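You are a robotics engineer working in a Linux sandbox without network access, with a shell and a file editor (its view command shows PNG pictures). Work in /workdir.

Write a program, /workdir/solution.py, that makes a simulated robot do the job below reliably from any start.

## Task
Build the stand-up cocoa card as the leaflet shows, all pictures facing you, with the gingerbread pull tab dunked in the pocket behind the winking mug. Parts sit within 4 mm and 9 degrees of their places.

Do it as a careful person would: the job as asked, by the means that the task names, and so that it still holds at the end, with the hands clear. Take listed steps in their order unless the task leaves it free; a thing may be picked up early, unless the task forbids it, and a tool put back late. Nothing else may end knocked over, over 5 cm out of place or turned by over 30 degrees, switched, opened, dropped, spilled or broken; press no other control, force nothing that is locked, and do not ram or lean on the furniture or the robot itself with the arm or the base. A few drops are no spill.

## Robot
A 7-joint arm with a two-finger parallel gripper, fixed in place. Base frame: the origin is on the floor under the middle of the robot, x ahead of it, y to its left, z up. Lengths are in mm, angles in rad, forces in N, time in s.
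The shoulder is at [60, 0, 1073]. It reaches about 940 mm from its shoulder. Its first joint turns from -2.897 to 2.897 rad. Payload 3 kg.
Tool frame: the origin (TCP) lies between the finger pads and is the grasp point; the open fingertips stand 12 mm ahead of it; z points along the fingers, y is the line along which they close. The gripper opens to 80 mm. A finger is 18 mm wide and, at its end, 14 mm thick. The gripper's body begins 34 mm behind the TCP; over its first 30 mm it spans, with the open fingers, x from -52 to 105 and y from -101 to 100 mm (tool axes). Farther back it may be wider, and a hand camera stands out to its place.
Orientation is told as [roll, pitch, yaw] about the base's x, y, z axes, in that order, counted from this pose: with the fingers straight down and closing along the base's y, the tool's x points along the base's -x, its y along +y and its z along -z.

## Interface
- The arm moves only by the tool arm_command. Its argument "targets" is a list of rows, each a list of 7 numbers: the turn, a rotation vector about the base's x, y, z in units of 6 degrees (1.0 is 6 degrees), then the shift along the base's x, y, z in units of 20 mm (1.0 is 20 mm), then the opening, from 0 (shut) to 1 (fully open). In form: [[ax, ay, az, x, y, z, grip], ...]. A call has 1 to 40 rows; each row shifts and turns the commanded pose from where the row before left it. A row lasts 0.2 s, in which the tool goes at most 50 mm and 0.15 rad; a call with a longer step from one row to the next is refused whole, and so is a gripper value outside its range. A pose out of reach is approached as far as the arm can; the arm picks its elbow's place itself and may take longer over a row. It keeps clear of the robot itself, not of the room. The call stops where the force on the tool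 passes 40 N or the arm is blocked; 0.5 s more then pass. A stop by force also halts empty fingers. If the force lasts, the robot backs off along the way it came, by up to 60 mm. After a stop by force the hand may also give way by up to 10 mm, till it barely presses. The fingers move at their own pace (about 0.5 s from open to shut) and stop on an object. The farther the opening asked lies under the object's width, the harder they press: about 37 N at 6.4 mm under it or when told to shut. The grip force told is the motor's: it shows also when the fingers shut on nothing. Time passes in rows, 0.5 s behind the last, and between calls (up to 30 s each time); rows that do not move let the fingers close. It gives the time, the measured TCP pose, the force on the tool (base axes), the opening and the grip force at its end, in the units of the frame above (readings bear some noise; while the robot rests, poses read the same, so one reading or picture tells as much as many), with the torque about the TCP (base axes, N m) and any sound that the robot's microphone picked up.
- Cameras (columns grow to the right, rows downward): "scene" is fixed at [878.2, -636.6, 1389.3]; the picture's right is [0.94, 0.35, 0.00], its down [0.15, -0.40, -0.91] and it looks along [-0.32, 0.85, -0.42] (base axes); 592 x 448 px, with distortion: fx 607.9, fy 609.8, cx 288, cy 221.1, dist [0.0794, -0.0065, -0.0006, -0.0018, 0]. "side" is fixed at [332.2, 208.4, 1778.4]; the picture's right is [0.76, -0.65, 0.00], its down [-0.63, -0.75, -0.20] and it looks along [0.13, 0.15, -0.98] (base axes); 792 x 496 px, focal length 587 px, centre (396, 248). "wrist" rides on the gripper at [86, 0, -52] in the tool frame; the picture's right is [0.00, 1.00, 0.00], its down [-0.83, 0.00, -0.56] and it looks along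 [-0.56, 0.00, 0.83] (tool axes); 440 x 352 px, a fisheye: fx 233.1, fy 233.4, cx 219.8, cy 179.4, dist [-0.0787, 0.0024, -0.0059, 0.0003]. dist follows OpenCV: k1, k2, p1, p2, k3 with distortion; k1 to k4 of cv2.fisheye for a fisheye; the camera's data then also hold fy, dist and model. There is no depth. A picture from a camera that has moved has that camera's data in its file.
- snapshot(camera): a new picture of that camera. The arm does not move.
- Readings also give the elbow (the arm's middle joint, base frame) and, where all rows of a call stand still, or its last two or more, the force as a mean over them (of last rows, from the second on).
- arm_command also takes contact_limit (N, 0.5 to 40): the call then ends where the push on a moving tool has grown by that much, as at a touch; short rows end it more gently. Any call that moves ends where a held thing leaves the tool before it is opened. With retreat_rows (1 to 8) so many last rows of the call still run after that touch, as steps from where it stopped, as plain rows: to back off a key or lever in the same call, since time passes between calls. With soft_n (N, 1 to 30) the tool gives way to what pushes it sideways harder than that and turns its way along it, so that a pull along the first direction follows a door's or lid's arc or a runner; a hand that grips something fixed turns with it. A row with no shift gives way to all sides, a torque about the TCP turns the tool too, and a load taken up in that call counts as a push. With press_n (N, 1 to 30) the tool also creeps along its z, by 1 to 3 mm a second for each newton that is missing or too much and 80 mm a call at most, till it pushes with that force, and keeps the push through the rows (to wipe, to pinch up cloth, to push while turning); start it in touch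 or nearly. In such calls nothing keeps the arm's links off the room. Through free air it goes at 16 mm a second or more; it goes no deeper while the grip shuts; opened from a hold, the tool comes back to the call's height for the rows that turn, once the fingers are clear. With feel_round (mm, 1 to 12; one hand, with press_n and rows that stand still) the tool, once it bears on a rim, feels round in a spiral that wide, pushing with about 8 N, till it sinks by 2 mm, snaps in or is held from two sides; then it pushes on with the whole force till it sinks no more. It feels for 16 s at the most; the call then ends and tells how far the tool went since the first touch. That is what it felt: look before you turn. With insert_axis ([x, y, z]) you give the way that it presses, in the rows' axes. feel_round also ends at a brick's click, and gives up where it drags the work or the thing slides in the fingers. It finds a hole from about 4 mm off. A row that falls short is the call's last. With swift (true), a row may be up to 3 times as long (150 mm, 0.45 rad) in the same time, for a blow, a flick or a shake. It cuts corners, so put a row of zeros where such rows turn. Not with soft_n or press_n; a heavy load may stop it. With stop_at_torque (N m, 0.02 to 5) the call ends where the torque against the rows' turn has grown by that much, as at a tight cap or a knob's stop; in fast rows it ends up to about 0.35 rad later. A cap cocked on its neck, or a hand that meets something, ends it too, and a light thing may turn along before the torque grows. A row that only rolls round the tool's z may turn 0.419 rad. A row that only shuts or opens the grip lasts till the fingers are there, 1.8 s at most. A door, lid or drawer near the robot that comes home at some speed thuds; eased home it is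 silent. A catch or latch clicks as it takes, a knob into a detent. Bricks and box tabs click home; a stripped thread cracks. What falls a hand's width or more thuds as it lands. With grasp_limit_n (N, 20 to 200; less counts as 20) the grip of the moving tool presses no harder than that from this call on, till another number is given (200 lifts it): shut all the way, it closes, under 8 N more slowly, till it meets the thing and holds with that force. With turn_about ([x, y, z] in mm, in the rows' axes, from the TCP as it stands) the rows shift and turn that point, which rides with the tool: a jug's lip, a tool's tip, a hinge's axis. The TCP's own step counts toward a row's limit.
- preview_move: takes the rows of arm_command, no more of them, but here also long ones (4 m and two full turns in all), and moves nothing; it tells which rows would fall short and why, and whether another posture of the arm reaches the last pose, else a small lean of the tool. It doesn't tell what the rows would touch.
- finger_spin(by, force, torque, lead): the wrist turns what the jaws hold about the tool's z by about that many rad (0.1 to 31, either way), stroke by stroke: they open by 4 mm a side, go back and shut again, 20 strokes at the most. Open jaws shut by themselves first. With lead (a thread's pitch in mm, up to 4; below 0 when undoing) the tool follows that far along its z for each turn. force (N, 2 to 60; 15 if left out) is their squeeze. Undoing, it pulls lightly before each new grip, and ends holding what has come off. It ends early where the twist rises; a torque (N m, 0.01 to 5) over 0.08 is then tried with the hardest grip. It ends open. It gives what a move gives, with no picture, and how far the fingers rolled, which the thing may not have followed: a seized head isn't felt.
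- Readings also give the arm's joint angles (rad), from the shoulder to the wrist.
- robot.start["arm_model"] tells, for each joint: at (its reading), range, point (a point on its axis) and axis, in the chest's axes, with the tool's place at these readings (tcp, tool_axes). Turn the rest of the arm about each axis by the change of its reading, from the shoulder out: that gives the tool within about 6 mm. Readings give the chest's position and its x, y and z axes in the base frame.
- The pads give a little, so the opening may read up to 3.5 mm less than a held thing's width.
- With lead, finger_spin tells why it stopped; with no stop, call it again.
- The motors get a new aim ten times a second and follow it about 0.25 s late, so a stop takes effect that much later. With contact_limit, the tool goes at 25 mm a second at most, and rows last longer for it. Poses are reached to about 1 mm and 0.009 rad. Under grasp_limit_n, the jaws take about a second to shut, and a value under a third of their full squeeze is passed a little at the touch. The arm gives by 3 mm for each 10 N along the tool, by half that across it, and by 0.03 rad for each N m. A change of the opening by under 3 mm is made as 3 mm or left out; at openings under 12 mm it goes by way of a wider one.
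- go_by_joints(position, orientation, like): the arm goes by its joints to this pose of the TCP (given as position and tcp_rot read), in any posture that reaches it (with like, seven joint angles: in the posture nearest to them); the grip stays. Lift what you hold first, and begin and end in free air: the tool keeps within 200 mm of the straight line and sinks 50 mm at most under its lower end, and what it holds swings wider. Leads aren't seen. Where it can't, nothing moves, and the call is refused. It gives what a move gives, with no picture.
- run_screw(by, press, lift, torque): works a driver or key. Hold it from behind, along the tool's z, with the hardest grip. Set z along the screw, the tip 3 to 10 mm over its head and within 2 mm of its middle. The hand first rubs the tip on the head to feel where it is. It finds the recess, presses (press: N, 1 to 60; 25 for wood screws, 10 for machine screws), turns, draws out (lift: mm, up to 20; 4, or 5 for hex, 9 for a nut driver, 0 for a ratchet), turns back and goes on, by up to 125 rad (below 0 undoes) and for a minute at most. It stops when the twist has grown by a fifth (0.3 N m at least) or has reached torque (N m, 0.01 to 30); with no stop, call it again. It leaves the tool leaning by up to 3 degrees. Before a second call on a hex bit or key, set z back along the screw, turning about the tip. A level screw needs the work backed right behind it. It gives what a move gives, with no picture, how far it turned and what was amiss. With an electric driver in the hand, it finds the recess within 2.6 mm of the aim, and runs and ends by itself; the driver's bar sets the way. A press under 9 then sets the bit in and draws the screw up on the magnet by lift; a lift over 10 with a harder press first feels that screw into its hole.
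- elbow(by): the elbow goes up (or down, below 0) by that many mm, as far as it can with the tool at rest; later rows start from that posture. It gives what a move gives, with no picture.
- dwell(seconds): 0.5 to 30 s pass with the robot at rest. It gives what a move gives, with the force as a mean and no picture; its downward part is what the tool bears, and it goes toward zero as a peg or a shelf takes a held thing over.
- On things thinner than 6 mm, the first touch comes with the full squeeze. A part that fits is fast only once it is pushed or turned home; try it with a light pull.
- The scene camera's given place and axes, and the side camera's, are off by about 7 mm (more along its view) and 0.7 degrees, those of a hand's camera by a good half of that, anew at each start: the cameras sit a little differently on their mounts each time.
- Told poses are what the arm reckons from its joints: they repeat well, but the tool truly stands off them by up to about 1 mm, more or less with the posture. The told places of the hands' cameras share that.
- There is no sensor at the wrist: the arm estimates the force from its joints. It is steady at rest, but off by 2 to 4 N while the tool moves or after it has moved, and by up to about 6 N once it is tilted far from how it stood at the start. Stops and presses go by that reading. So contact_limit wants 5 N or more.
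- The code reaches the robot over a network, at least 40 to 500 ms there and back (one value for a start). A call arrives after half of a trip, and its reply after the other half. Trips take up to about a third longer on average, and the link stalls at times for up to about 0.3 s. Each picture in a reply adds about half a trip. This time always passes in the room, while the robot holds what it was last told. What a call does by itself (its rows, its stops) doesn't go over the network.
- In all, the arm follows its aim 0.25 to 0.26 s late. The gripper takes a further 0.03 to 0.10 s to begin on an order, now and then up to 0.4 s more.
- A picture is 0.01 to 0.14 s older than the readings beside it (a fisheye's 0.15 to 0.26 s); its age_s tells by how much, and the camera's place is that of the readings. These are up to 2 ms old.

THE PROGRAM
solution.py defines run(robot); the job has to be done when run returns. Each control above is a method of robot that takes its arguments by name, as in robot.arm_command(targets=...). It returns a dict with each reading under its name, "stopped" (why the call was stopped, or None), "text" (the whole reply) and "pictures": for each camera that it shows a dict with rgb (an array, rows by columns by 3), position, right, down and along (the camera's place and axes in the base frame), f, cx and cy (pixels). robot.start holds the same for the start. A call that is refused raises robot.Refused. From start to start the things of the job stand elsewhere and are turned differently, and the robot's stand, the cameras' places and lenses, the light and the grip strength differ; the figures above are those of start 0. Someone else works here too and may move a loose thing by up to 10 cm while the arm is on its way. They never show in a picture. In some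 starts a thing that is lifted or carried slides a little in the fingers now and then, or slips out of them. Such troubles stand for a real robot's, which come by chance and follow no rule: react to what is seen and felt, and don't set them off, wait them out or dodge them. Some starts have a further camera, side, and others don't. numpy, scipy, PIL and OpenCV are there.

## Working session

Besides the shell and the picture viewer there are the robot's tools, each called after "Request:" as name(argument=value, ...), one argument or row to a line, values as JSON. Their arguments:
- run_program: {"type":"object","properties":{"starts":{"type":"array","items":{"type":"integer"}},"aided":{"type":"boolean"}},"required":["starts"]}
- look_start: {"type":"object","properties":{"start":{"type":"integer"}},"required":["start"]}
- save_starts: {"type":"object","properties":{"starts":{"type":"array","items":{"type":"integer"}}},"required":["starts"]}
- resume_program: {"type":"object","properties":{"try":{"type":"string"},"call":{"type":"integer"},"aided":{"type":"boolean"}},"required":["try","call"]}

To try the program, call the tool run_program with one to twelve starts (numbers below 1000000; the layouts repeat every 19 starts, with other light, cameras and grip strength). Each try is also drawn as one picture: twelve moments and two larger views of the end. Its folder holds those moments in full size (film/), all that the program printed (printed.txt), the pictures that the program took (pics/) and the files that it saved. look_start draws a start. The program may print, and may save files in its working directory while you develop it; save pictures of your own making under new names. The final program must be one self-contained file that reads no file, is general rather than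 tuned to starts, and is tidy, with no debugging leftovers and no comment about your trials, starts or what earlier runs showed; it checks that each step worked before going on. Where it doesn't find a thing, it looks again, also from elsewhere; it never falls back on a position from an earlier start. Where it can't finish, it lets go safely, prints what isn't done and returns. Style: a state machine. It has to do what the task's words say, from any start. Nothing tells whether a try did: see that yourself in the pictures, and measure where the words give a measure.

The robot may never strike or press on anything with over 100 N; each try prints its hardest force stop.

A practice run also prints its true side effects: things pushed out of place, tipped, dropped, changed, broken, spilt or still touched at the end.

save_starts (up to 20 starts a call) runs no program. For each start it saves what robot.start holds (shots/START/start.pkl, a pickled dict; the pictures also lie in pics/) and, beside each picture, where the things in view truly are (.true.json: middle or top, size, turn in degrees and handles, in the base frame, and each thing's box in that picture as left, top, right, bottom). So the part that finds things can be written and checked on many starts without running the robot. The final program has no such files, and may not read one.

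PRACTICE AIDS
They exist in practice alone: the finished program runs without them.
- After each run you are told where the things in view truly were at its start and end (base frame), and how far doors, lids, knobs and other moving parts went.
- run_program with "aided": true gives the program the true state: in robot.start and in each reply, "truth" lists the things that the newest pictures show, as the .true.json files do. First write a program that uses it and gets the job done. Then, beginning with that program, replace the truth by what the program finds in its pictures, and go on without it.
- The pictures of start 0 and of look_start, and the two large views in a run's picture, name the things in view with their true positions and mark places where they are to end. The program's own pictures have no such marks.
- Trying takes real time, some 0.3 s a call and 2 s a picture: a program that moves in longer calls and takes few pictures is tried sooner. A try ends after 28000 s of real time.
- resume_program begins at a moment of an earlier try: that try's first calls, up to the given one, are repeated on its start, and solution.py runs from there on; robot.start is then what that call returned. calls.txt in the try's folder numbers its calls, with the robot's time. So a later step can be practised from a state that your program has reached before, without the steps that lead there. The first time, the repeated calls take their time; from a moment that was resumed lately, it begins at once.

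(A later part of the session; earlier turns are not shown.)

Request:
run_program(
  starts=[9,11],
  aided=true,
)

```text
start 9: the program ran to its end; ended at 73 s after 34 calls; force stops 0; side effects: none; picture: runs/008_start9/film.png
truly, at the start (base frame, mm): gingerbread man cutout middle [658.0, 205.0, 764.0], turned -45.0 degrees; tree biscuit cutout middle [630.0, 324.0, 767.0], turned -45.0 degrees; gingerbread girl cutout middle [583.0, 279.0, 766.0], turned -45.0 degrees; candy cane cutout middle [737.0, 218.0, 773.0], turned -45.0 degrees; snowflake cup cutout middle [311.0, 552.0, 770.0], turned -45.0 degrees; marshmallow cup cutout middle [219.0, 644.0, 770.0], turned -45.0 degrees; candy cane cutout middle [618.0, 244.0, 773.0], turned -45.0 degrees; cream topped mug cutout middle [376.0, 600.0, 777.0], turned -45.0 degrees; dotted mug cutout middle [270.0, 706.0, 773.0], turned -45.0 degrees; winking mug cutout middle [327.0, 655.0, 773.0], turned -45.0 degrees; speech bubble cutout middle [704.0, 251.0, 784.0], turned -45.0 degrees; gingerbread pull tab middle [665.0, 287.0, 784.0], turned -45.0 degrees; snowflake backdrop middle [397.0, 723.0, 795.0], turned -45.0 degrees; folded greeting banner middle [739.0, 343.0, 773.0], turned -45.0 degrees
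truly, at the end (base frame, mm): gingerbread man cutout middle [658.0, 205.0, 764.0], turned -45.0 degrees; tree biscuit cutout middle [630.0, 324.0, 767.0], turned -45.0 degrees; gingerbread girl cutout middle [583.0, 279.0, 766.0], turned -45.0 degrees; candy cane cutout middle [737.0, 218.0, 773.0], turned -45.0 degrees; snowflake cup cutout middle [311.0, 552.0, 770.0], turned -45.0 degrees; marshmallow cup cutout middle [219.0, 644.0, 770.0], turned -45.0 degrees; candy cane cutout middle [618.0, 244.0, 773.0], turned -45.0 degrees; cream topped mug cutout middle [376.0, 600.0, 777.0], turned -45.0 degrees; dotted mug cutout middle [270.0, 706.0, 773.0], turned -45.0 degrees; winking mug cutout middle [327.0, 655.0, 773.0], turned -45.0 degrees; speech bubble cutout middle [704.0, 251.0, 784.0], turned -45.0 degrees; gingerbread pull tab middle [665.0, 287.0, 784.0], turned -45.0 degrees; snowflake backdrop middle [397.0, 723.0, 795.0], turned -45.0 degrees; folded greeting banner middle [739.0, 343.0, 773.0], turned -45.0 degrees; green project board middle [530.0, 488.0, 755.0], turned -45.0 degrees; paint pot middle [919.0, 14.0, 754.0], turned -45.0 degrees
  look #9 t28 agree 0.72 [-261.02  -46.85  149.74] drift [ 0.61 -0.26  0.18] 
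  look #12 t32 agree 0.60 [-320.88 -166.96  111.4 ] drift [ 0.83 -0.08  0.15] 
  look #14 t34 agree 0.69 [-210.45 -166.73  111.45] drift [ 0.69 -0.13  0.04] 
  look #16 t37 agree 0.57 [-320.29  -87.24  111.22] drift [ 0.62 -0.43  0.3 ] 
  look #18 t39 agree 0.66 [-210.6   -87.49  112.09] drift [ 0.71 -0.1  -0.01] 
  look #20 t43 agree 0.75 [ 209.51 -102.91  111.26] drift [ 0.92  0.11 -0.13] 
  look #22 t46 agree 0.71 [ 319.52 -103.99  110.75] drift [1.21 0.06 0.11] 
  look #24 t48 agree 0.75 [ 208.84 -168.35  111.75] drift [ 1.02  0.11 -0.16] 
  look #26 t50 agree 0.69 [ 319.51 -168.66  111.14] drift [0.79 0.1  0.03] 
  look #28 t53 agree 0.70 [249.32 -33.65 111.17] drift [1.16 0.   0.  ] 
  look #31 t61 agree 0.89 [-275.69   25.7   132.68] drift [ 0.96 -1.45 -0.73] 
[np.float64(289.5), np.float64(184.6), np.float64(184.5), np.float64(-200.2), np.float64(-330.2), np.float64(237.1), np.float64(339.8), np.float64(-184.9), np.float64(-335.2), np.float64(-258.7), np.float64(236.9), np.float64(289.4), np.float64(-260.5), np.float64(249.8)] [ 1.28  3.93 12.26 -8.38  9.78 -3.64] 3.8888310556588
Traceback (most recent call last):
  File "solution.py", line 1159, in run
    try: _run(r)
         ~~~~^^^
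  File "solution.py", line 1092, in run
    Job(robot).run()
    ~~~~~~~~~~~~~~^^
  File "solution.py", line 1085, in run
    state = getattr(self, state.name.lower())()
  File "solution.py", line 1122, in w
    r=f(self)
  File "solution.py", line 980, in take
    if not self.close_on_part():
           ~~~~~~~~~~~~~~~~~~^^
  File "solution.py", line 961, in close_on_part
    if not self.take_lean(self.look(), part):
                          ~~~~~~~~~^^
  File "solution.py", line 1113, in l
    m=sorted([t for t in _true(self) if key in t[0]],key=lambda t:np.linalg.norm(t[1]-c))
                         ~~~~~^^^^^^
  File "solution.py", line 1104, in _true
    return [(t['name'],(np.array(t['centre'])-LOG.O)@_K,t['yaw']+45,t['tilt'],np.array(t['foot_top_z'])-741) for t in T]
                        ~~~~~~~~~~~~~~~~~~~~~^~~~~~
TypeError: unsupported operand type(s) for -: 'float' and 'function'

start 11: the program ran to its end; ended at 60 s after 34 calls; force stops 0; side effects: none; picture: runs/008_start11/film.png
truly, at the start (base frame, mm): gingerbread man cutout middle [658.0, -7.0, 764.0], turned -45.0 degrees; tree biscuit cutout middle [630.0, 112.0, 767.0], turned -45.0 degrees; gingerbread girl cutout middle [583.0, 67.0, 766.0], turned -45.0 degrees; candy cane cutout middle [737.0, 5.0, 773.0], turned -45.0 degrees; snowflake cup cutout middle [311.0, 340.0, 770.0], turned -45.0 degrees; marshmallow cup cutout middle [219.0, 432.0, 770.0], turned -45.0 degrees; candy cane cutout middle [618.0, 32.0, 773.0], turned -45.0 degrees; cream topped mug cutout middle [376.0, 388.0, 777.0], turned -45.0 degrees; dotted mug cutout middle [270.0, 494.0, 773.0], turned -45.0 degrees; winking mug cutout middle [327.0, 443.0, 773.0], turned -45.0 degrees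; speech bubble cutout middle [704.0, 39.0, 784.0], turned -45.0 degrees; gingerbread pull tab middle [665.0, 75.0, 784.0], turned -45.0 degrees; snowflake backdrop middle [397.0, 511.0, 795.0], turned -45.0 degrees; folded greeting banner middle [739.0, 131.0, 773.0], turned -45.0 degrees; stepped card base middle [559.0, 304.0, 762.0], turned -45.0 degrees; green project board middle [530.0, 276.0, 755.0], turned -45.0 degrees
truly, at the end (base frame, mm): gingerbread man cutout middle [658.0, -7.0, 764.0], turned -45.0 degrees; tree biscuit cutout middle [630.0, 112.0, 767.0], turned -45.0 degrees; gingerbread girl cutout middle [583.0, 67.0, 766.0], turned -45.0 degrees; candy cane cutout middle [737.0, 5.0, 773.0], turned -45.0 degrees; snowflake cup cutout middle [311.0, 340.0, 770.0], turned -45.0 degrees; marshmallow cup cutout middle [219.0, 432.0, 770.0], turned -45.0 degrees; candy cane cutout middle [618.0, 32.0, 773.0], turned -45.0 degrees; cream topped mug cutout middle [376.0, 388.0, 777.0], turned -45.0 degrees; dotted mug cutout middle [270.0, 494.0, 773.0], turned -45.0 degrees; winking mug cutout middle [327.0, 443.0, 773.0], turned -45.0 degrees; speech bubble cutout middle [704.0, 39.0, 784.0], turned -45.0 degrees; gingerbread pull tab middle [665.0, 75.0, 784.0], turned -45.0 degrees; snowflake backdrop middle [397.0, 511.0, 795.0], turned -45.0 degrees; folded greeting banner middle [739.0, 131.0, 773.0], turned -45.0 degrees; green project board middle [530.0, 276.0, 755.0], turned -45.0 degrees; paint pot middle [919.0, -198.0, 754.0], turned -45.0 degrees
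  look #9 t24 agree 0.78 [-259.72  -45.16  149.51] drift [ 0.09 -0.23  0.5 ] 
  look #12 t27 agree 0.62 [-318.84 -164.45  111.4 ] drift [-0.08 -0.57  0.25] 
  look #14 t28 agree 0.69 [-209.38 -164.93  111.11] drift [ 0.05 -0.22  0.51] 
  look #16 t30 agree 0.61 [-320.27  -84.47  112.22] drift [-0.29 -0.33  0.29] 
  look #18 t32 agree 0.66 [-209.65  -85.29  111.9 ] drift [ 0.21 -0.07  0.38] 
  look #20 t35 agree 0.74 [ 210.05 -100.95  111.59] drift [0.35 0.19 0.35] 
  look #22 t37 agree 0.67 [ 320.08 -101.12  112.03] drift [0.48 0.62 0.48] 
  look #24 t39 agree 0.73 [ 210.2  -166.83  111.8 ] drift [0.27 0.36 0.15] 
  look #26 t40 agree 0.72 [ 320.4  -166.01  111.93] drift [-0.01  0.12  0.1 ] 
  look #28 t42 agree 0.70 [250.27 -30.79 111.5 ] drift [0.29 0.02 0.36] 
  look #31 t50 agree 0.89 [-274.27   26.51  133.17] drift [ 1.72  0.03 -0.22] 
[np.float64(289.3), np.float64(184.5), np.float64(184.6), np.float64(-200.3), np.float64(-330.4), np.float64(340.0), np.float64(236.9), np.float64(-184.8), np.float64(-335.0), np.float64(-258.7), np.float64(237.3), np.float64(289.1), np.float64(-260.5), np.float64(249.8)] [ 2.47 -3.29  0.75  5.53  5.62  1.48] 3.911595598387525
Traceback (most recent call last):
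  File "solution.py", line 1159, in run
    try: _run(r)
         ~~~~^^^
  File "solution.py", line 1092, in run
    Job(robot).run()
    ~~~~~~~~~~~~~~^^
  File "solution.py", line 1085, in run
    state = getattr(self, state.name.lower())()
  File "solution.py", line 1122, in w
    r=f(self)
  File "solution.py", line 980, in take
    if not self.close_on_part():
           ~~~~~~~~~~~~~~~~~~^^
  File "solution.py", line 961, in close_on_part
    if not self.take_lean(self.look(), part):
                          ~~~~~~~~~^^
  File "solution.py", line 1113, in l
    m=sorted([t for t in _true(self) if key in t[0]],key=lambda t:np.linalg.norm(t[1]-c))
                         ~~~~~^^^^^^
  File "solution.py", line 1104, in _true
    return [(t['name'],(np.array(t['centre'])-LOG.O)@_K,t['yaw']+45,t['tilt'],np.array(t['foot_top_z'])-741) for t in T]
                        ~~~~~~~~~~~~~~~~~~~~~^~~~~~
TypeError: unsupported operand type(s) for -: 'float' and 'function'
```

```bash
cd /workdir && ls && wc -l src/*.py && cat build.py dev_log.py dev_trace.py
```

```text
ba.py
build.py
cal4.pkl
core.py
dev_log.py
dev_survey.py
dev_trace.py
exp5.py
lib.py
pics
rp.py
runs
shots
solution.py
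src
start0
sv.pkl
t1.py
t10.py
t11.py
t12.py
t13.py
t2.py
t3.py
t4.py
t5.py
t6.py
t7.py
t8.py
t9.py
v
   16 src/a_head.py
  136 src/b_kit.py
   92 src/c_geom.py
  257 src/d_view.py
  114 src/e_parts.py
   50 src/f_arm.py
  119 src/g_plan.py
  308 src/h_job.py
 1092 total
import sys,glob
dev=sys.argv[1:] 
src=''.join(open(f).read() for f in sorted(glob.glob('/workdir/src/[a-y]_*.py')))
open('/workdir/core.py','w').write(src)
open('/workdir/solution.py','w').write(src+''.join('\n\n'+open(f).read() for f in dev))
import pickle as _pickle, traceback as _tb
np.set_printoptions(precision=2,suppress=True,linewidth=200)
class _Log:
    def __init__(s,robot):
        s._r=robot;s.Refused=robot.Refused;s.start=robot.start;s.log=[('start',{},s._pack(robot.start))];s.truth=robot.start.get('truth')
    def _pack(s,r):
        r=dict(r)
        if r.get('pictures'): r['pictures']={k:dict(p,rgb=cv2.imencode('.png',np.asarray(p['rgb'],np.uint8))[1].tobytes()) for k,p in r['pictures'].items()}
        return r
    def __getattr__(s,n):
        f=getattr(s._r,n)
        def g(**k):
            r=f(**k);s.log.append((n,k,s._pack(r)))
            if 'truth' in r and n=='snapshot': s.truth=r['truth']
            return r
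        return g
_run=run
def run(robot):
    global LOG
    LOG=r=_Log(robot)
    try: _run(r)
    except Exception: print(_tb.format_exc())
    _pickle.dump(r.log,open('log.pkl','wb'))
_K=turn('z',-45)
def _true(job):
    out={}
    T=LOG.truth or []
    if not hasattr(LOG,'O'):
        S=LOG.start.get('truth')
        if not S: return out
        ref={'gingerbread man cutout':(289.5,-150),'gingerbread girl cutout':(184.6,-150),'speech bubble cutout':(289.5,-85),'folded greeting banner':(249.7,5),'snowflake cup cutout':(-200.6,-150),'dotted mug cutout':(-338.9,-70),'cream topped mug cutout':(-188.5,-70),'marshmallow cup cutout':(-331,-150)}
        LOG.O=np.mean([np.array(t['centre'][:2]+[741])-_K@[*ref[t['name']],0] for t in S if t['name'] in ref],axis=0)
    return [(t['name'],(np.array(t['centre'])-LOG.O)@_K,t['yaw']+45,t['tilt'],np.array(t['foot_top_z'])-741) for t in T]
def _wrap():
    look=Job.look
    def l(self):
        v=look(self);p=self.part;s=''
        if p is not None and self.calibration:
            P=self.here@invert(self.grip.hold) if self.holding else p.pose
            lo,hi=p.bounds;c=apply(P,((lo[0]+hi[0])/2,0,(hi[1]+(0 if p.rides else -9.5))/2))
            key=p.name.replace('left ','').replace('right ','')
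            m=sorted([t for t in _true(self) if key in t[0]],key=lambda t:np.linalg.norm(t[1]-c))
            if m: s='%s true-est %s yaw %.0f tilt %.0f'%('HELD' if self.holding else 'stand',m[0][1]-c,m[0][2],m[0][3])
        print('  look #%d t%.0f agree %.2f'%(len(LOG.log)-1,self.arm.reading['t'],v.agreement),self.here[:3,3],'drift',v.drift[:3],s)
        return v
    Job.look=l
    for st in State:
        n=st.name.lower()
        if hasattr(Job,n):
            def w(self,f=getattr(Job,n),n=n):
                r=f(self)
                if n in('take',): print('TOOK',self.part.name,self.grip.hold[:3,3],self.grip.take_lean,self.grip.put_lean,'lean %.1f'%self.part.lean,'w',self.arm.width,self.arm.reading['finger_force'])
                if n=='survey': print([np.round(p.foot[0],1) for p in self.parts if p.foot is not None],self.sight.mount_error,self.named['backdrop'].lean)
                return r
            setattr(Job,n,w)
    leave=Job.leave
    def lv(self):
        leave(self)
        import pickle;pickle.dump((self.sight.kit,self.sight.mount,self.sight.mount_error),open('cal.pkl','wb'))
        if LOG.start.get('truth'):
            self.arm.view('scene')
            for t in _true(self): print('END %-16s'%t[0][:16],*t[1:])
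        print('.\n'*30)
    Job.leave=lv
_wrap()
```

```bash
cd /workdir && cat src/a_head.py src/b_kit.py src/c_geom.py
```

```text
"""Builds the stand-up cocoa card as its leaflet shows.

Places are told in the kit's frame, in mm: the origin lies on the green board under the middle
of the stepped base, u runs to the right as one faces the card, v runs away, z up. Poses are
4 x 4 matrices. Where the kit stands, and where each part stands in it, is found in pictures.
"""
import itertools
from dataclasses import dataclass
from enum import Enum, auto

import cv2
import numpy as np
from scipy.ndimage import gaussian_filter1d
from scipy.optimize import linear_sum_assignment
from scipy.spatial.transform import Rotation

# --------------------------------------------------------------------------------------------
# The kit's make. Blocks are (u from, u to, v from, v to, z from, z to).
# --------------------------------------------------------------------------------------------

BOARD = (-389.2, 389.2, -194.5, 114.5, -11, 0)
TIERS = [(-114.5, 114.5, -51.2, -24.5, 0, 14), (-114.5, 114.5, -24.5, 2.4, 0, 28),
         (-114.5, 114.5, 2.4, 51.2, 0, 42)]
BRACKETS = [(u - 14, u + 14, v - 14, v + 14, 0, 7) for u in (-113, 113) for v in (-49, 49)]
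CARD_RACKS = [(-375, -155, -161.2, -138.8, 0, 13), (-375, -155, -81.2, -58.8, 0, 13),
              (155, 375, -96.2, -73.8, 0, 13), (155, 375, -161.2, -138.8, 0, 13)]
BACKDROP_RACK = (-375, -145, 23.8, 46.2, 0, 13)
BANNER_STAND = (200, 300, -5, 15, 0, 5.4)
BANNER_BLADE = (200, 300, 4, 6, 0, 40)
FIXTURES = np.array(TIERS + BRACKETS + CARD_RACKS + [BACKDROP_RACK, BANNER_STAND, BANNER_BLADE])

# The shares of red and of green in each printed colour.
COLOURS = {"red": (0.68, 0.16), "pink": (0.54, 0.24), "brown": (0.51, 0.31), "green": (0.38, 0.47),
           "blue": (0.15, 0.39), "pale": (0.38, 0.34), "dull": (0.44, 0.30)}


@dataclass(eq=False)
class Part:
    """A flat part. Its own frame has its origin at the middle of the shoulder it stands on."""
    name: str
    place: tuple                # where the leaflet puts the shoulder
    outline: list               # (u, z) corners
    spots: list                 # (colour, u, z) of the print, to tell the part by
    shoulder: float             # half of the width just above the shoulder
    sunk: float = 9.5           # how deep it goes into, or over, what holds it
    pivot: float = -4.7         # the height about which it rocks there
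    thickness: float = 2.0
    foot: np.ndarray = None     # where the shoulder is now
    lean: float = 0.0           # degrees, top towards the viewer
    portrait: object = None     # the view that it was found in
    face: tuple = None          # its print as that view shows it, and where it does

    def pose_at(self, foot, lean):
        pivot = np.array([0, 0, self.pivot])
        return pose(foot + pivot, turn("x", lean)) @ pose(-pivot)

    @property
    def pose(self):
        return self.pose_at(self.foot, self.lean)

    @property
    def bounds(self):
        return np.min(self.outline, axis=0), np.max(self.outline, axis=0)

    @property
    def height(self):
        return self.bounds[1][1]

    @property
    def long(self):
        return self.shoulder > 20

    @property
    def rides(self):
        """Whether it sits over what holds it rather than in it."""
        return self.pivot > 0

    def covers(self, spots):
        """Which of these (u, z) lie on the part."""
        low, high = self.bounds
        mask = np.zeros(np.ceil((high - low) * 2 + 3).astype(int)[::-1], np.uint8)
        cv2.fillPoly(mask, [np.round((self.outline - low) * 2 + 1).astype(np.int32)], 1)
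        cell = np.clip(np.round((spots - low) * 2 + 1), 0, np.array(mask.shape[::-1]) - 1)
        return mask[cell[..., 1].astype(int), cell[..., 0].astype(int)] > 0

    def rim(self):
        """Points along the outline, in the part's frame."""
        corners = np.insert(np.array(self.outline, float), 1, 0, axis=1)
        return np.vstack([np.linspace(a, b, int(np.linalg.norm(b - a) / 2) + 1, endpoint=False)
                          for a, b in zip(corners, np.roll(corners, -1, axis=0))])

    def points(self):
        """Points all over the part, in its own frame."""
        low, high = self.bounds
        inner = mesh(np.arange(low[0], high[0], 8), [0], np.arange(0, high[1], 8)).reshape(-1, 3)
        return np.vstack([self.rim(), inner[self.covers(inner[:, ::2])]])

    def block(self):
        """A block round the part as it stands."""
        points = apply(self.pose, self.rim())
        half = (0, self.thickness / 2, 0)
        return np.column_stack([points.min(axis=0) - half, points.max(axis=0) + half]).ravel()


def leaflet_parts():
    """The parts, in the order of the leaflet's steps."""
    def mirrored(right):
        return right + [(-u, z) for u, z in reversed(right)]

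    figure = [(9, 0), (6, 12), (10, 15), (10, 19), (6, 21), (6.5, 26)]
    cane = [(9, 0), (9, 4), (4, 5), (4, 40), (1, 46), (-5, 48), (-11, 46), (-14, 39), (-10, 33),
            (-4, 33), (-4, 5), (-9, 4), (-9, 0)]
    cane_spots = [("pale", -6, 2), ("pale", 6, 2), ("dull", 0, 20), ("pink", -7, 42)]
    mug = [(-19, 35), (-26, 31), (-26, 21), (-18, 13), (-17, 4), (-14, 0), (14, 0), (19, 5)]
    return [
        Part("gingerbread man", (-72, -38, 14), mirrored(figure + [(3, 30)]),
             [("brown", -3, 9), ("brown", 3, 9), ("brown", -1, 25), ("brown", 2, 25)], 9),
        Part("tree biscuit", (-4, -38, 14),
             [(9, 0), (9, 4), (15, 10), (6, 26), (-2, 35), (-7, 26), (-12, 5), (-9, 0)],
             [("green", 0, 9), ("green", -1, 15), ("green", -1, 20), ("brown", 9, 10)], 9),
        Part("gingerbread girl", (68, -38, 14), mirrored(figure + [(5, 32)]),
             [("brown", -3, 9), ("brown", 3, 9), ("pink", -1, 28.5), ("pink", 4, 28)], 9.8),
        Part("snowflake cup", (-48, -11, 28),
             [(10, 0), (10, 4), (20, 14), (15, 34), (8, 39), (-6, 41), (-17, 40), (-21, 35),
              (-19, 12), (-10, 0)],
             [("red", -15, 20), ("red", 5, 18), ("red", 2, 9), ("brown", -10, 31)], 12),
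        Part("marshmallow cup", (20, -11, 28),
             [(11, 0), (11, 4), (21, 14), (17, 34), (9, 39), (-6, 41), (-19, 40), (-23, 35),
              (-20, 12), (-11, 0)],
             [("green", -14, 17), ("green", 6, 17), ("green", -3, 7), ("red", -4, 17)], 12),
        Part("left candy cane", (-99, -11, 28), cane, cane_spots, 9),
        Part("right candy cane", (99.4, -11, 28), cane, cane_spots, 9),
        Part("cream topped mug", (-80, 16, 42),
             mug + [(19, 43), (4, 47), (-2, 56), (-8, 47), (-20, 41)],
             [("green", -8, 8), ("green", 8, 12), ("red", 6, 23), ("pale", -1, 42)], 15),
        Part("dotted mug", (-12, 16, 42), mug + [(19, 42), (10, 46), (-8, 47), (-18, 43)],
             [("blue", -6, 17), ("blue", 5, 17), ("blue", 0, 7), ("brown", 0, 36)], 15),
        Part("winking mug", (56, 16, 42), mug + [(20, 43), (10, 47), (-8, 48), (-19, 44)],
             [("red", -10, 10), ("red", 10, 10), ("red", 12, 28), ("brown", 0, 39)], 15),
        Part("pull tab", (56, 19.5, 57.5), mirrored([(8.5, 0), (8.5, 70)]),
             [("red", 0, 7), ("red", 0, 20), ("brown", 0, 41), ("brown", 0, 49)], 8.5, sunk=32),
        Part("speech bubble", (97.5, 16, 42),
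             mirrored([(9, 0), (9, 4), (3, 5), (3, 46), (12, 47), (15, 52), (15, 66), (10, 70)]),
             [("pale", 0, 14), ("pale", 0, 30), ("pale", -10, 62), ("pale", 10, 62)], 9),
        Part("backdrop", (0, 42.5, 42), mirrored([(114.3, 0), (114.3, 91.5)]),
             [("red", u, 12) for u in (-100, -50, 0, 50, 100)], 114.3),
        Part("banner", (-52, 42.5, 115.5), mirrored([(55, 0), (55, 20)]),
             [("dull", u, 3) for u in (-48, -24, 0, 24, 48)], 55,
             sunk=18, pivot=12, thickness=7.0),
    ]


# --------------------------------------------------------------------------------------------
# Geometry
# --------------------------------------------------------------------------------------------

invert = np.linalg.inv


def pose(position=(0, 0, 0), rotation=np.eye(3)):
    matrix = np.eye(4)
    matrix[:3, :3], matrix[:3, 3] = rotation, position
    return matrix


def turn(axis, degrees):
    return Rotation.from_euler(axis, degrees, degrees=True).as_matrix()


def nudge(change):
    """The pose of a small shift (mm) and turn (mrad)."""
    return pose(change[:3], Rotation.from_rotvec(np.asarray(change[3:]) / 1000).as_matrix())


def apply(matrix, points):
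    return np.asarray(points) @ matrix[:3, :3].T + matrix[:3, 3]


def shifted(matrix, by):
    return pose(by) @ matrix


def blend(start, end, share):
    swing = Rotation.from_matrix(end[:3, :3] @ start[:3, :3].T).as_rotvec()
    return pose(start[:3, 3] + share * (end - start)[:3, 3],
                Rotation.from_rotvec(share * swing).as_matrix() @ start[:3, :3])


def mesh(*axes):
    return np.stack(np.meshgrid(*axes, indexing="ij"), axis=-1).astype(float)


def hand_pose(position, tilt=0.0, lean=0.0, yaw=0.0):
    """Fingers down and closing along v, the camera on the right (at yaw -90, in front).

    Tilt swings the hand to the left of its fingertips, lean swings it towards the viewer.
    """
    return pose(position, turn("zyx", [yaw, -tilt, lean]) @ np.diag([1.0, -1.0, -1.0]))


def hand_blocks(opening):
    """Blocks round the fingers, the body and the camera's housing, in the tool's frame."""
    half = opening / 2
    fingers = []
    for x, inner, outer, back, front in ((9, 0, 14, -7, 12), (10, 0, 20, -14, -7),
                                         (11, 8, 26, -34, -14)):
        fingers += [(-x, x, half + inner, half + outer, back, front),
                    (-x, x, -half - outer, -half - inner, back, front)]
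    body = [(-32, 32, -101, 101, -100, -34), (-52, 0, -40, 40, -130, -34)]
    return np.array(fingers + body + [(30, 108, -25, 25, -100, -34)], float)


def grown(blocks, by):
    return np.reshape(blocks, (-1, 6)) + np.tile([-by, by], 3)


def hidden(points, eye, blocks):
    """Which points have one of the blocks between them and the eye."""
    way = eye - points
    way[np.abs(way) < 1e-9] = 1e-9
    near = (blocks[None, :, 0::2] - points[:, None]) / way[:, None]
    far = (blocks[None, :, 1::2] - points[:, None]) / way[:, None]
    enters, leaves = np.minimum(near, far).max(axis=2), np.maximum(near, far).min(axis=2)
    return ((enters < leaves) & (leaves > 0.002) & (enters < 1)).any(axis=1)


def gap(points, blocks):
    """The least distance from the points to the blocks; below zero where one lies inside."""
    if not len(points):
        return np.inf
    beyond = np.maximum(blocks[None, :, 0::2] - points[:, None],
                        points[:, None] - blocks[None, :, 1::2])
    return (np.linalg.norm(np.maximum(beyond, 0), axis=2)
            + np.minimum(beyond.max(axis=2), 0)).min()


def summit(values, index):
    """The index of a peak, refined by the parabola through its neighbours (along the last axis)."""
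    index = np.clip(index, 1, values.shape[-1] - 2)
    before, at, after = (np.take_along_axis(values, np.asarray(index + k)[..., None], -1)[..., 0]
                         for k in (-1, 0, 1))
    return index + np.clip((before - after) / (2 * np.minimum(before - 2 * at + after, -1e-9)), -1, 1)
```

```bash
cd /workdir && cat src/d_view.py src/e_parts.py
```

```text
# --------------------------------------------------------------------------------------------
# Pictures
# --------------------------------------------------------------------------------------------

class View:
    """A picture with its camera's lens and told pose (base frame)."""

    def __init__(self, picture, opening=None):
        self.rgb = np.asarray(picture["rgb"], np.float32)
        axes = np.column_stack([picture["right"], picture["down"], picture["along"]])
        self.told = pose(picture["position"], Rotation.from_matrix(axes).as_matrix())
        self.focus = np.array([picture["f"], picture.get("fy", picture["f"])])
        self.centre = np.array([picture["cx"], picture["cy"]])
        self.dist = picture.get("dist", np.zeros(5))
        self.fisheye = picture.get("model") == "fisheye"
        self.opening = opening      # of the fingers, for a picture of the hand's camera
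        self.drift = np.zeros(6)    # how the tool truly stood off its told pose
        self.screens = np.zeros((0, 6))     # blocks round the parts that were in the way

    def pixels(self, points):
        """Where points, given in the camera's frame, show."""
        k, flat = self.dist, points[..., :2]
        if self.fisheye:
            radius = np.linalg.norm(flat, axis=-1, keepdims=True) + 1e-9
            angle = np.minimum(np.arctan2(radius, points[..., 2:]), 1.3)
            flat = flat / radius * angle * np.polyval([k[3], k[2], k[1], k[0], 1], angle ** 2)
        else:
            flat = np.clip(flat / np.maximum(points[..., 2:], 1e-3), -1.5, 1.5)
            square = (flat ** 2).sum(axis=-1, keepdims=True)
            skew = np.array([k[3], k[2]])
            flat = (flat * (np.polyval([k[4], k[1], k[0], 1], square) + 2 * (flat @ skew)[..., None])
                    + skew * square)
        return flat * self.focus + self.centre

    def shows(self, pixels):
        inside = ((pixels > 4) & (pixels < np.array(self.rgb.shape[1::-1]) - 5)).all(axis=-1)
        if self.fisheye:
            inside &= np.linalg.norm((pixels - self.centre) / self.focus, axis=-1) < 0.87
        return inside

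    def colours(self, pixels):
        """The colours at a two-dimensional array of pixels."""
        return cv2.remap(self.rgb, pixels.astype(np.float32), None, cv2.INTER_LINEAR,
                         borderMode=cv2.BORDER_REPLICATE)


def shares(rgb):
    """The shares of red and of green in colours."""
    return (rgb[..., :2] + 1) / (rgb.sum(axis=-1, keepdims=True) + 3)


def board_stencil(yaw, cell):
    """What a plan of the turned kit should show: (green, red) weights about its origin."""
    span = np.arange(-470, 470 + cell / 2, cell)
    spots = mesh(span, span) @ turn("z", yaw)[:2, :2]

    def within(blocks, by=0.0):
        return np.any([((spots > block[0:4:2]) & (spots < block[1:4:2])).all(axis=-1)
                       for block in grown(blocks, by)], axis=0)

    board = within(BOARD)
    green = 1.0 * (board & ~within(FIXTURES, 8)) - within(FIXTURES) - (within(BOARD, 30) & ~board)
    red = 2.0 * within(TIERS) - 0.5 * (within(TIERS, 25) & ~within(TIERS))
    return np.dstack([green, red]).astype(np.float32)


def search_board(views, cameras, middle, spread, heights, yaws, cell):
    """Matches the kit's plan to the views laid flat. Gives the kit's pose and a score up to 1."""
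    span = np.arange(-470 - spread, 470 + spread + cell / 2, cell)
    stencils = [board_stencil(yaw, cell) for yaw in yaws]
    best_score, best = -np.inf, None
    for height in heights:
        ground = mesh(middle[0] + span, middle[1] + span, [height])[:, :, 0]
        plan, count = np.zeros(ground.shape[:2] + (2,), np.float32), 0
        for view, camera in zip(views, cameras):
            pixels = view.pixels(apply(invert(camera), ground))
            seen = view.shows(pixels)
            if view.fisheye:
                seen &= pixels[..., 1] < view.centre[1] + 0.2 * view.focus[1]
            red, green = np.moveaxis(shares(view.colours(pixels)), -1, 0)
            plan += seen[..., None] * np.clip(np.dstack([green - red - 0.03, red - 0.53]) / 0.03, -1, 1)
            count = count + seen
        plan /= np.sqrt(np.maximum(count, 1), dtype=np.float32)[..., None]
        for yaw, stencil in zip(yaws, stencils):
            scores = cv2.matchTemplate(plan, stencil, cv2.TM_CCORR) / np.abs(stencil).sum()
            cell_index = np.unravel_index(scores.argmax(), scores.shape)
            place = np.asarray(middle[:2]) - spread + np.array(cell_index) * cell
            faces_robot = place @ turn("z", yaw)[:2, 1] > 0
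            if faces_robot and scores.max() > best_score:
                best_score, best = scores.max(), pose([*place, height], turn("z", yaw))
    return best, best_score


STEP, RIDGE, PAD = range(3)     # a change of colour, a pale line, and a dark pad's outline


def line_points(lines, spacing):
    """Points along (start, end, kind) lines, with the line's direction and kind at each."""
    points, directions, kinds = [], [], []
    for start, end, kind in lines:
        way = np.subtract(end, start)
        count = max(int(np.linalg.norm(way) / spacing), 3)
        points.append(np.linspace(start, end, count + 2)[1:-1])
        directions.append(np.tile(way / np.linalg.norm(way), (count, 1)))
        kinds += [kind] * count
    return np.vstack(points), np.vstack(directions), np.array(kinds)


def kit_lines():
    """The board's ruling, and the top edges of the board and of what is fixed to it."""
    lines = [((u, -190, 0), (u, 110, 0), RIDGE) for u in range(-375, 376, 25)]
    lines += [((-375, v, 0), (375, v, 0), RIDGE) for v in range(-190, 111, 25)]
    for block in [BOARD, BANNER_STAND] + TIERS + CARD_RACKS:
        left, right, front, back, _, top = block
        corners = [(left, back, top), (left, front, top), (right, front, top), (right, back, top)]
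        if block not in TIERS[:-1]:
            corners.append(corners[0])
        lines += [(a, b, STEP) for a, b in zip(corners, corners[1:])]
    return line_points(lines, 4.5)


def pad_lines(opening):
    """The tips and backs of the black finger pads in the tool's frame, all run the same way round."""
    lines = []
    for side in (1, -1):
        for edge in (((1.5, 9.4), (8, 9.4)), ((9, 8), (9, -5))):
            ends = [(8.2, side * (opening / 2 + y), z) for y, z in edge]
            lines.append((*ends[::side], PAD))
    return line_points(lines, 0.8)


def find_lines(view, points, directions, kinds, reach):
    """Looks up to reach pixels across lines (camera's frame) for where they truly show.

    Gives which were found, their pixels, and the direction across them.
    """
    pixels = view.pixels(points)
    along = view.pixels(points + directions / 2) - pixels
    along /= np.linalg.norm(along, axis=1, keepdims=True) + 1e-9
    across = along @ np.array([[0.0, 1.0], [-1.0, 0.0]])
    offsets = np.arange(-reach - 4, reach + 4.1, 0.5)
    spots = pixels[:, None] + across[:, None] * offsets[:, None]
    profile = np.mean([view.colours(spots + along[:, None] * k) for k in (-1.5, 0, 1.5)], axis=0)
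    grey = profile.mean(axis=2)
    slope = gaussian_filter1d(profile, 1.6, axis=1, order=1)
    strength = np.choose(kinds[:, None], [
        2 * np.linalg.norm(slope, axis=2),
        -24 * gaussian_filter1d(grey, 2.2, axis=1, order=2, mode="nearest", truncate=6),
        -4 * slope.mean(axis=2) * (np.roll(grey, -4, axis=1) < 1.6 * grey.min(axis=1, keepdims=True) + 25)])
    best = np.where(np.abs(offsets) <= reach, strength, -np.inf).argmax(axis=1)
    offset = offsets[0] + 0.5 * summit(strength, best)
    found = (strength[np.arange(len(best)), best] > 5) & (np.abs(offset) <= reach)
    found &= (kinds != RIDGE) | (profile[..., 1] > 1.05 * profile[..., 0]).all(axis=1)
    return found, (pixels + across * offset[:, None])[found], across[found]


class Sight:
    """Knows where the kit stands and how the hand's camera sits, by fitting lines to views."""

    def __init__(self, mount):
        self.mount = mount              # the camera's told pose in the tool's frame
        self.mount_error = np.zeros(6)
        self.kit = None                 # the kit's pose in the base frame
        self.lines = kit_lines()

    @property
    def eye(self):
        return self.mount @ nudge(self.mount_error)

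    def tool(self, view):
        """The tool's true pose at a view, in the kit's frame."""
        return invert(self.kit) @ view.told @ invert(self.mount) @ nudge(view.drift)

    def camera(self, view):
        return self.tool(view) @ self.eye

    def visible(self, view, points, blocks):
        """Which points of the kit's frame the view shows, past the hand and these blocks."""
        camera = self.camera(view)
        seen = view.shows(view.pixels(apply(invert(camera), points)))
        hand = grown(hand_blocks(view.opening)[:-1], 2)
        seen[seen] = ~hidden(apply(invert(self.tool(view)), points[seen]), self.eye[:3, 3], hand)
        seen[seen] = ~hidden(points[seen], camera[:3, 3], blocks)
        return seen

    def colours(self, view, points):
        return view.colours(view.pixels(apply(invert(self.camera(view)), points)))

    def _matches(self, view, reach, with_pads):
        """Lists (points, whether they ride with the tool, pixels found, direction across)."""
        camera = self.camera(view)
        points = self.lines[0]
        use = np.linalg.norm(points - camera[:3, 3], axis=1) < max(260, 1.6 * camera[2, 3])
        use[use] = self.visible(view, points[use], np.vstack([grown(FIXTURES, -0.5), view.screens]))
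        sets = [([item[use] for item in self.lines], False, invert(camera))] if use.any() else []
        if with_pads:
            sets.append((pad_lines(view.opening), True, invert(self.eye)))
        matches = []
        for (points, directions, kinds), rides, to_camera in sets:
            found, pixels, across = find_lines(view, apply(to_camera, points),
                                               directions @ to_camera[:3, :3].T, kinds, reach)
            matches.append((points[found], rides, pixels, across))
        return matches, use.sum()

    def _misses(self, view, matches, change):
        """Pixels by which the matches are missed after a change of (drift, mount, kit)."""
        eye = self.mount @ nudge(self.mount_error + change[6:12])
        kit = self.kit @ nudge([*change[12:15], 0, 0, change[15]])
        camera = invert(kit) @ view.told @ invert(self.mount) @ nudge(view.drift + change[:6]) @ eye
        return np.concatenate([np.zeros(0)] + [
            ((view.pixels(apply(invert(eye if rides else camera), points)) - pixels) * across).sum(axis=1)
            for points, rides, pixels, across in matches])

    def fit(self, views, reaches, calibrate):
        """Fits the views' drifts and, to calibrate, the mount and the kit's pose too.

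        Gives the share of the lines in view that were found where they belong.
        """
        count, free = len(views), 16 if calibrate else 6
        doubt = np.r_[np.tile([0.6] * 3 + [1.5] * 3, count), 4, 4, 8, [8] * 3, [50] * 4]
        size = 6 * count + free - 6
        for reach in reaches:
            matches, expected = zip(*(self._matches(view, reach, calibrate) for view in views))
            for _ in range(3):
                state = np.r_[np.ravel([view.drift for view in views]), self.mount_error, [0] * 4]
                normal, pull = np.diag(doubt[:size] ** -2.0), (state / doubt ** 2)[:size]
                hits = 0
                for k, view in enumerate(views):
                    misses = self._misses(view, matches[k], np.zeros(16))
                    slopes = np.column_stack([(self._misses(view, matches[k], 0.01 * unit) - misses) / 0.01
                                              for unit in np.eye(16)[:free]])
                    weights = (1 + (misses / (0.25 * reach)) ** 2) ** -2
                    own = np.r_[6 * k:6 * k + 6, 6 * count:size]
                    normal[np.ix_(own, own)] += slopes.T @ (slopes * weights[:, None])
                    pull[own] += slopes.T @ (weights * misses)
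                    hits += (np.abs(misses) < 0.7).sum()
                step = -np.linalg.solve(normal, pull)
                for k, view in enumerate(views):
                    view.drift = view.drift + step[6 * k:6 * k + 6]
                if calibrate:
                    self.mount_error = self.mount_error + step[-10:-4]
                    self.kit = self.kit @ nudge([*step[-4:-1], 0, 0, step[-1]])
        return hits / max(sum(expected), 1)

    def find_fingers(self, views):
        """Shifts the mount so that the dark pads lie about where they show."""
        shifts = mesh(np.arange(-11, 12), np.arange(-11, 12), np.arange(-20, 21, 2)).reshape(-1, 3)
        score = -0.0005 * (shifts ** 2).sum(axis=1)
        for view in views:
            points, directions, _ = pad_lines(view.opening)
            for sign in (1, -1):
                beside = apply(invert(self.mount), points + sign * np.cross((1.2, 0, 0), directions))
                grey = view.colours(view.pixels(beside - shifts[:, None])).mean(axis=2)
                score += sign * np.log(grey + 10).mean(axis=1)
        self.mount_error = np.r_[shifts[score.argmax()], 0, 0, 0]


# --------------------------------------------------------------------------------------------
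# Finding and measuring the parts
# --------------------------------------------------------------------------------------------

GRAIN = 0.5     # mm per cell of a picture laid into a part's plane


def elevation(sight, view, plane, us, zs, blocks=()):
    """The view laid into the u-z plane of a pose: colours by (u, z), and which of them show."""
    points = apply(plane, mesh(us, [0], zs)[:, 0])
    seen = sight.visible(view, points.reshape(-1, 3), grown(blocks, 0))
    return sight.colours(view, points), seen.reshape(points.shape[:2])


def likeness(part, picture, seen, zs):
    """For each u of a rack's elevation: how much it looks as if the part stood there, 0 to 1,
    and how sharply both ends of its shoulder show."""
    cells = np.arange(len(picture))

    def at(values, u):
        return np.interp(cells + u / GRAIN, cells, values, left=0, right=0)

    smooth = np.clip(shares(cv2.GaussianBlur(picture, None, 1 / GRAIN)), (0.15, 0.16), 0.68)
    fits = []
    for colour, u, z in part.spots:
        row = np.searchsorted(zs, z)
        fit = np.exp(-((smooth[:, row] - COLOURS[colour]) ** 2).sum(axis=1) / (2 * 0.08 ** 2))
        fits.append(at(np.where(seen[:, row], fit, 0.5), u))
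    band = np.abs(zs - 10) < 7 if part.long else np.abs(zs) < 1.6
    slope = gaussian_filter1d(np.log(picture[:, band].mean(axis=1) + 20), 1 / GRAIN, axis=0, order=1)
    steps = np.linalg.norm(slope, axis=1) * seen[:, band].all(axis=1) / GRAIN
    left, right = at(steps, -part.shoulder), at(steps, part.shoulder)
    print_fit = (np.mean(fits, axis=0) + np.min(fits, axis=0)) / 2
    return print_fit * np.tanh(np.minimum(left, right) / 0.06), left + right


def find_parts(sight, rows, parts):
    """Sets the foot of each part that is found along the rows: (u from, u to, v, z, views)."""
    stands = []
    for left, right, v, z, views in rows:
        us, zs = np.arange(left - 30, right + 30, GRAIN), np.arange(-3, 70, GRAIN)
        nearest = np.argmin([np.abs(us - sight.camera(view)[0, 3]) for view in views], axis=0)
        plane = pose((0, v + 1 - parts[0].thickness / 2, z))
        pictures = [elevation(sight, view, plane, us, zs) for view in views]
        scores, sharpness = np.array([
            np.choose(nearest, [likeness(part, *picture, zs) for picture in pictures])
            for part in parts]).transpose(1, 0, 2)
        best = scores.max(axis=0) * (us > left) * (us < right)
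        while best.max() > 0.2:
            off = np.abs(us - us[best.argmax()])
            cells = summit(sharpness, (sharpness * (off <= 3)).argmax(axis=1))
            stands.append((scores[:, off <= 3].max(axis=1), us[0] + cells * GRAIN, v, z,
                           views[nearest[best.argmax()]]))
            best[off < 18] = 0
    for part in parts:
        part.foot = None
    scores = np.reshape([stand[0] for stand in stands], (-1, len(parts)))
    for stand, k in zip(*linear_sum_assignment(scores, maximize=True)):
        _, us, v, z, view = stands[stand]
        if scores[stand, k] > 0.35:
            parts[k].foot, parts[k].lean = np.array([us[k], v, z]), 0.0
            parts[k].portrait, parts[k].face = view, None
    return scores


def measure_lean(sight, view, part):
    """The lean at which the part's white top edge lies in a view from above; None if nowhere."""
    rim = part.rim()
    rim = rim[rim[:, 2] > part.height - (1 if part.long else 6)]
    rim[:, 1] = 1 - part.thickness / 2
    arm_length = part.height - part.pivot
    offsets = np.arange(-0.15 * arm_length - 5, 0.15 * arm_length + 5, 0.25)
    points = np.stack([apply(part.pose_at(part.foot, np.degrees(offset / arm_length)), rim)
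                       for offset in offsets])
    seen = sight.visible(view, points.reshape(-1, 3), grown([], 0)).reshape(points.shape[:2])
    white = np.log(sight.colours(view, points).min(axis=2) + 20)
    ridge = (white[10:-10] - np.maximum(white[:-20], white[20:])) * (seen[:-20] & seen[20:])
    ridge = gaussian_filter1d(ridge.sum(axis=1) / max(seen.sum(axis=1).max(), 1), 2)
    if ridge.max() < 0.12:
        return None
    return np.degrees((offsets[10] + 0.25 * summit(ridge, ridge.argmax())) / arm_length)


def face_plane(part):
    return part.pose @ pose((0, 1 - part.thickness / 2, 0))


def face_grid(part, margin=0):
    low, high = part.bounds
    return (np.arange(low[0] - margin, high[0] + margin + GRAIN / 2, GRAIN),
            np.arange(-margin, high[1] + 2 + margin + GRAIN / 2, GRAIN))


def learn_face(sight, part):
    us, zs = face_grid(part)
    picture, seen = elevation(sight, part.portrait, face_plane(part), us, zs)
    part.face = picture, seen & (part.covers(mesh(us, zs)) | part.covers(mesh(us, zs - 1.5)))


def match_face(sight, view, part, blocks, margin=14):
    """How far (u, z) the part's print lies off where it's thought to be, and how well it matches."""
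    template, mask = part.face
    picture, seen = elevation(sight, view, face_plane(part), *face_grid(part, margin), blocks)
    edge = int(margin / GRAIN)
    mask = mask & seen[edge:edge + len(mask), edge:edge + mask.shape[1]]
    if mask.sum() * GRAIN ** 2 < 100:
        return np.zeros(2), 0.0
    picture, template = (cv2.GaussianBlur(np.sqrt(item), None, 0.6 / GRAIN) for item in (picture, template))
    scores = np.nan_to_num(cv2.matchTemplate(picture, template, cv2.TM_CCOEFF_NORMED,
                                             mask=mask.astype(np.uint8)), posinf=0, neginf=0)
    i, j = np.unravel_index(scores.argmax(), scores.shape)
    return np.array([summit(scores[:, j], i), summit(scores[i], j)]) * GRAIN - margin, scores.max()
```

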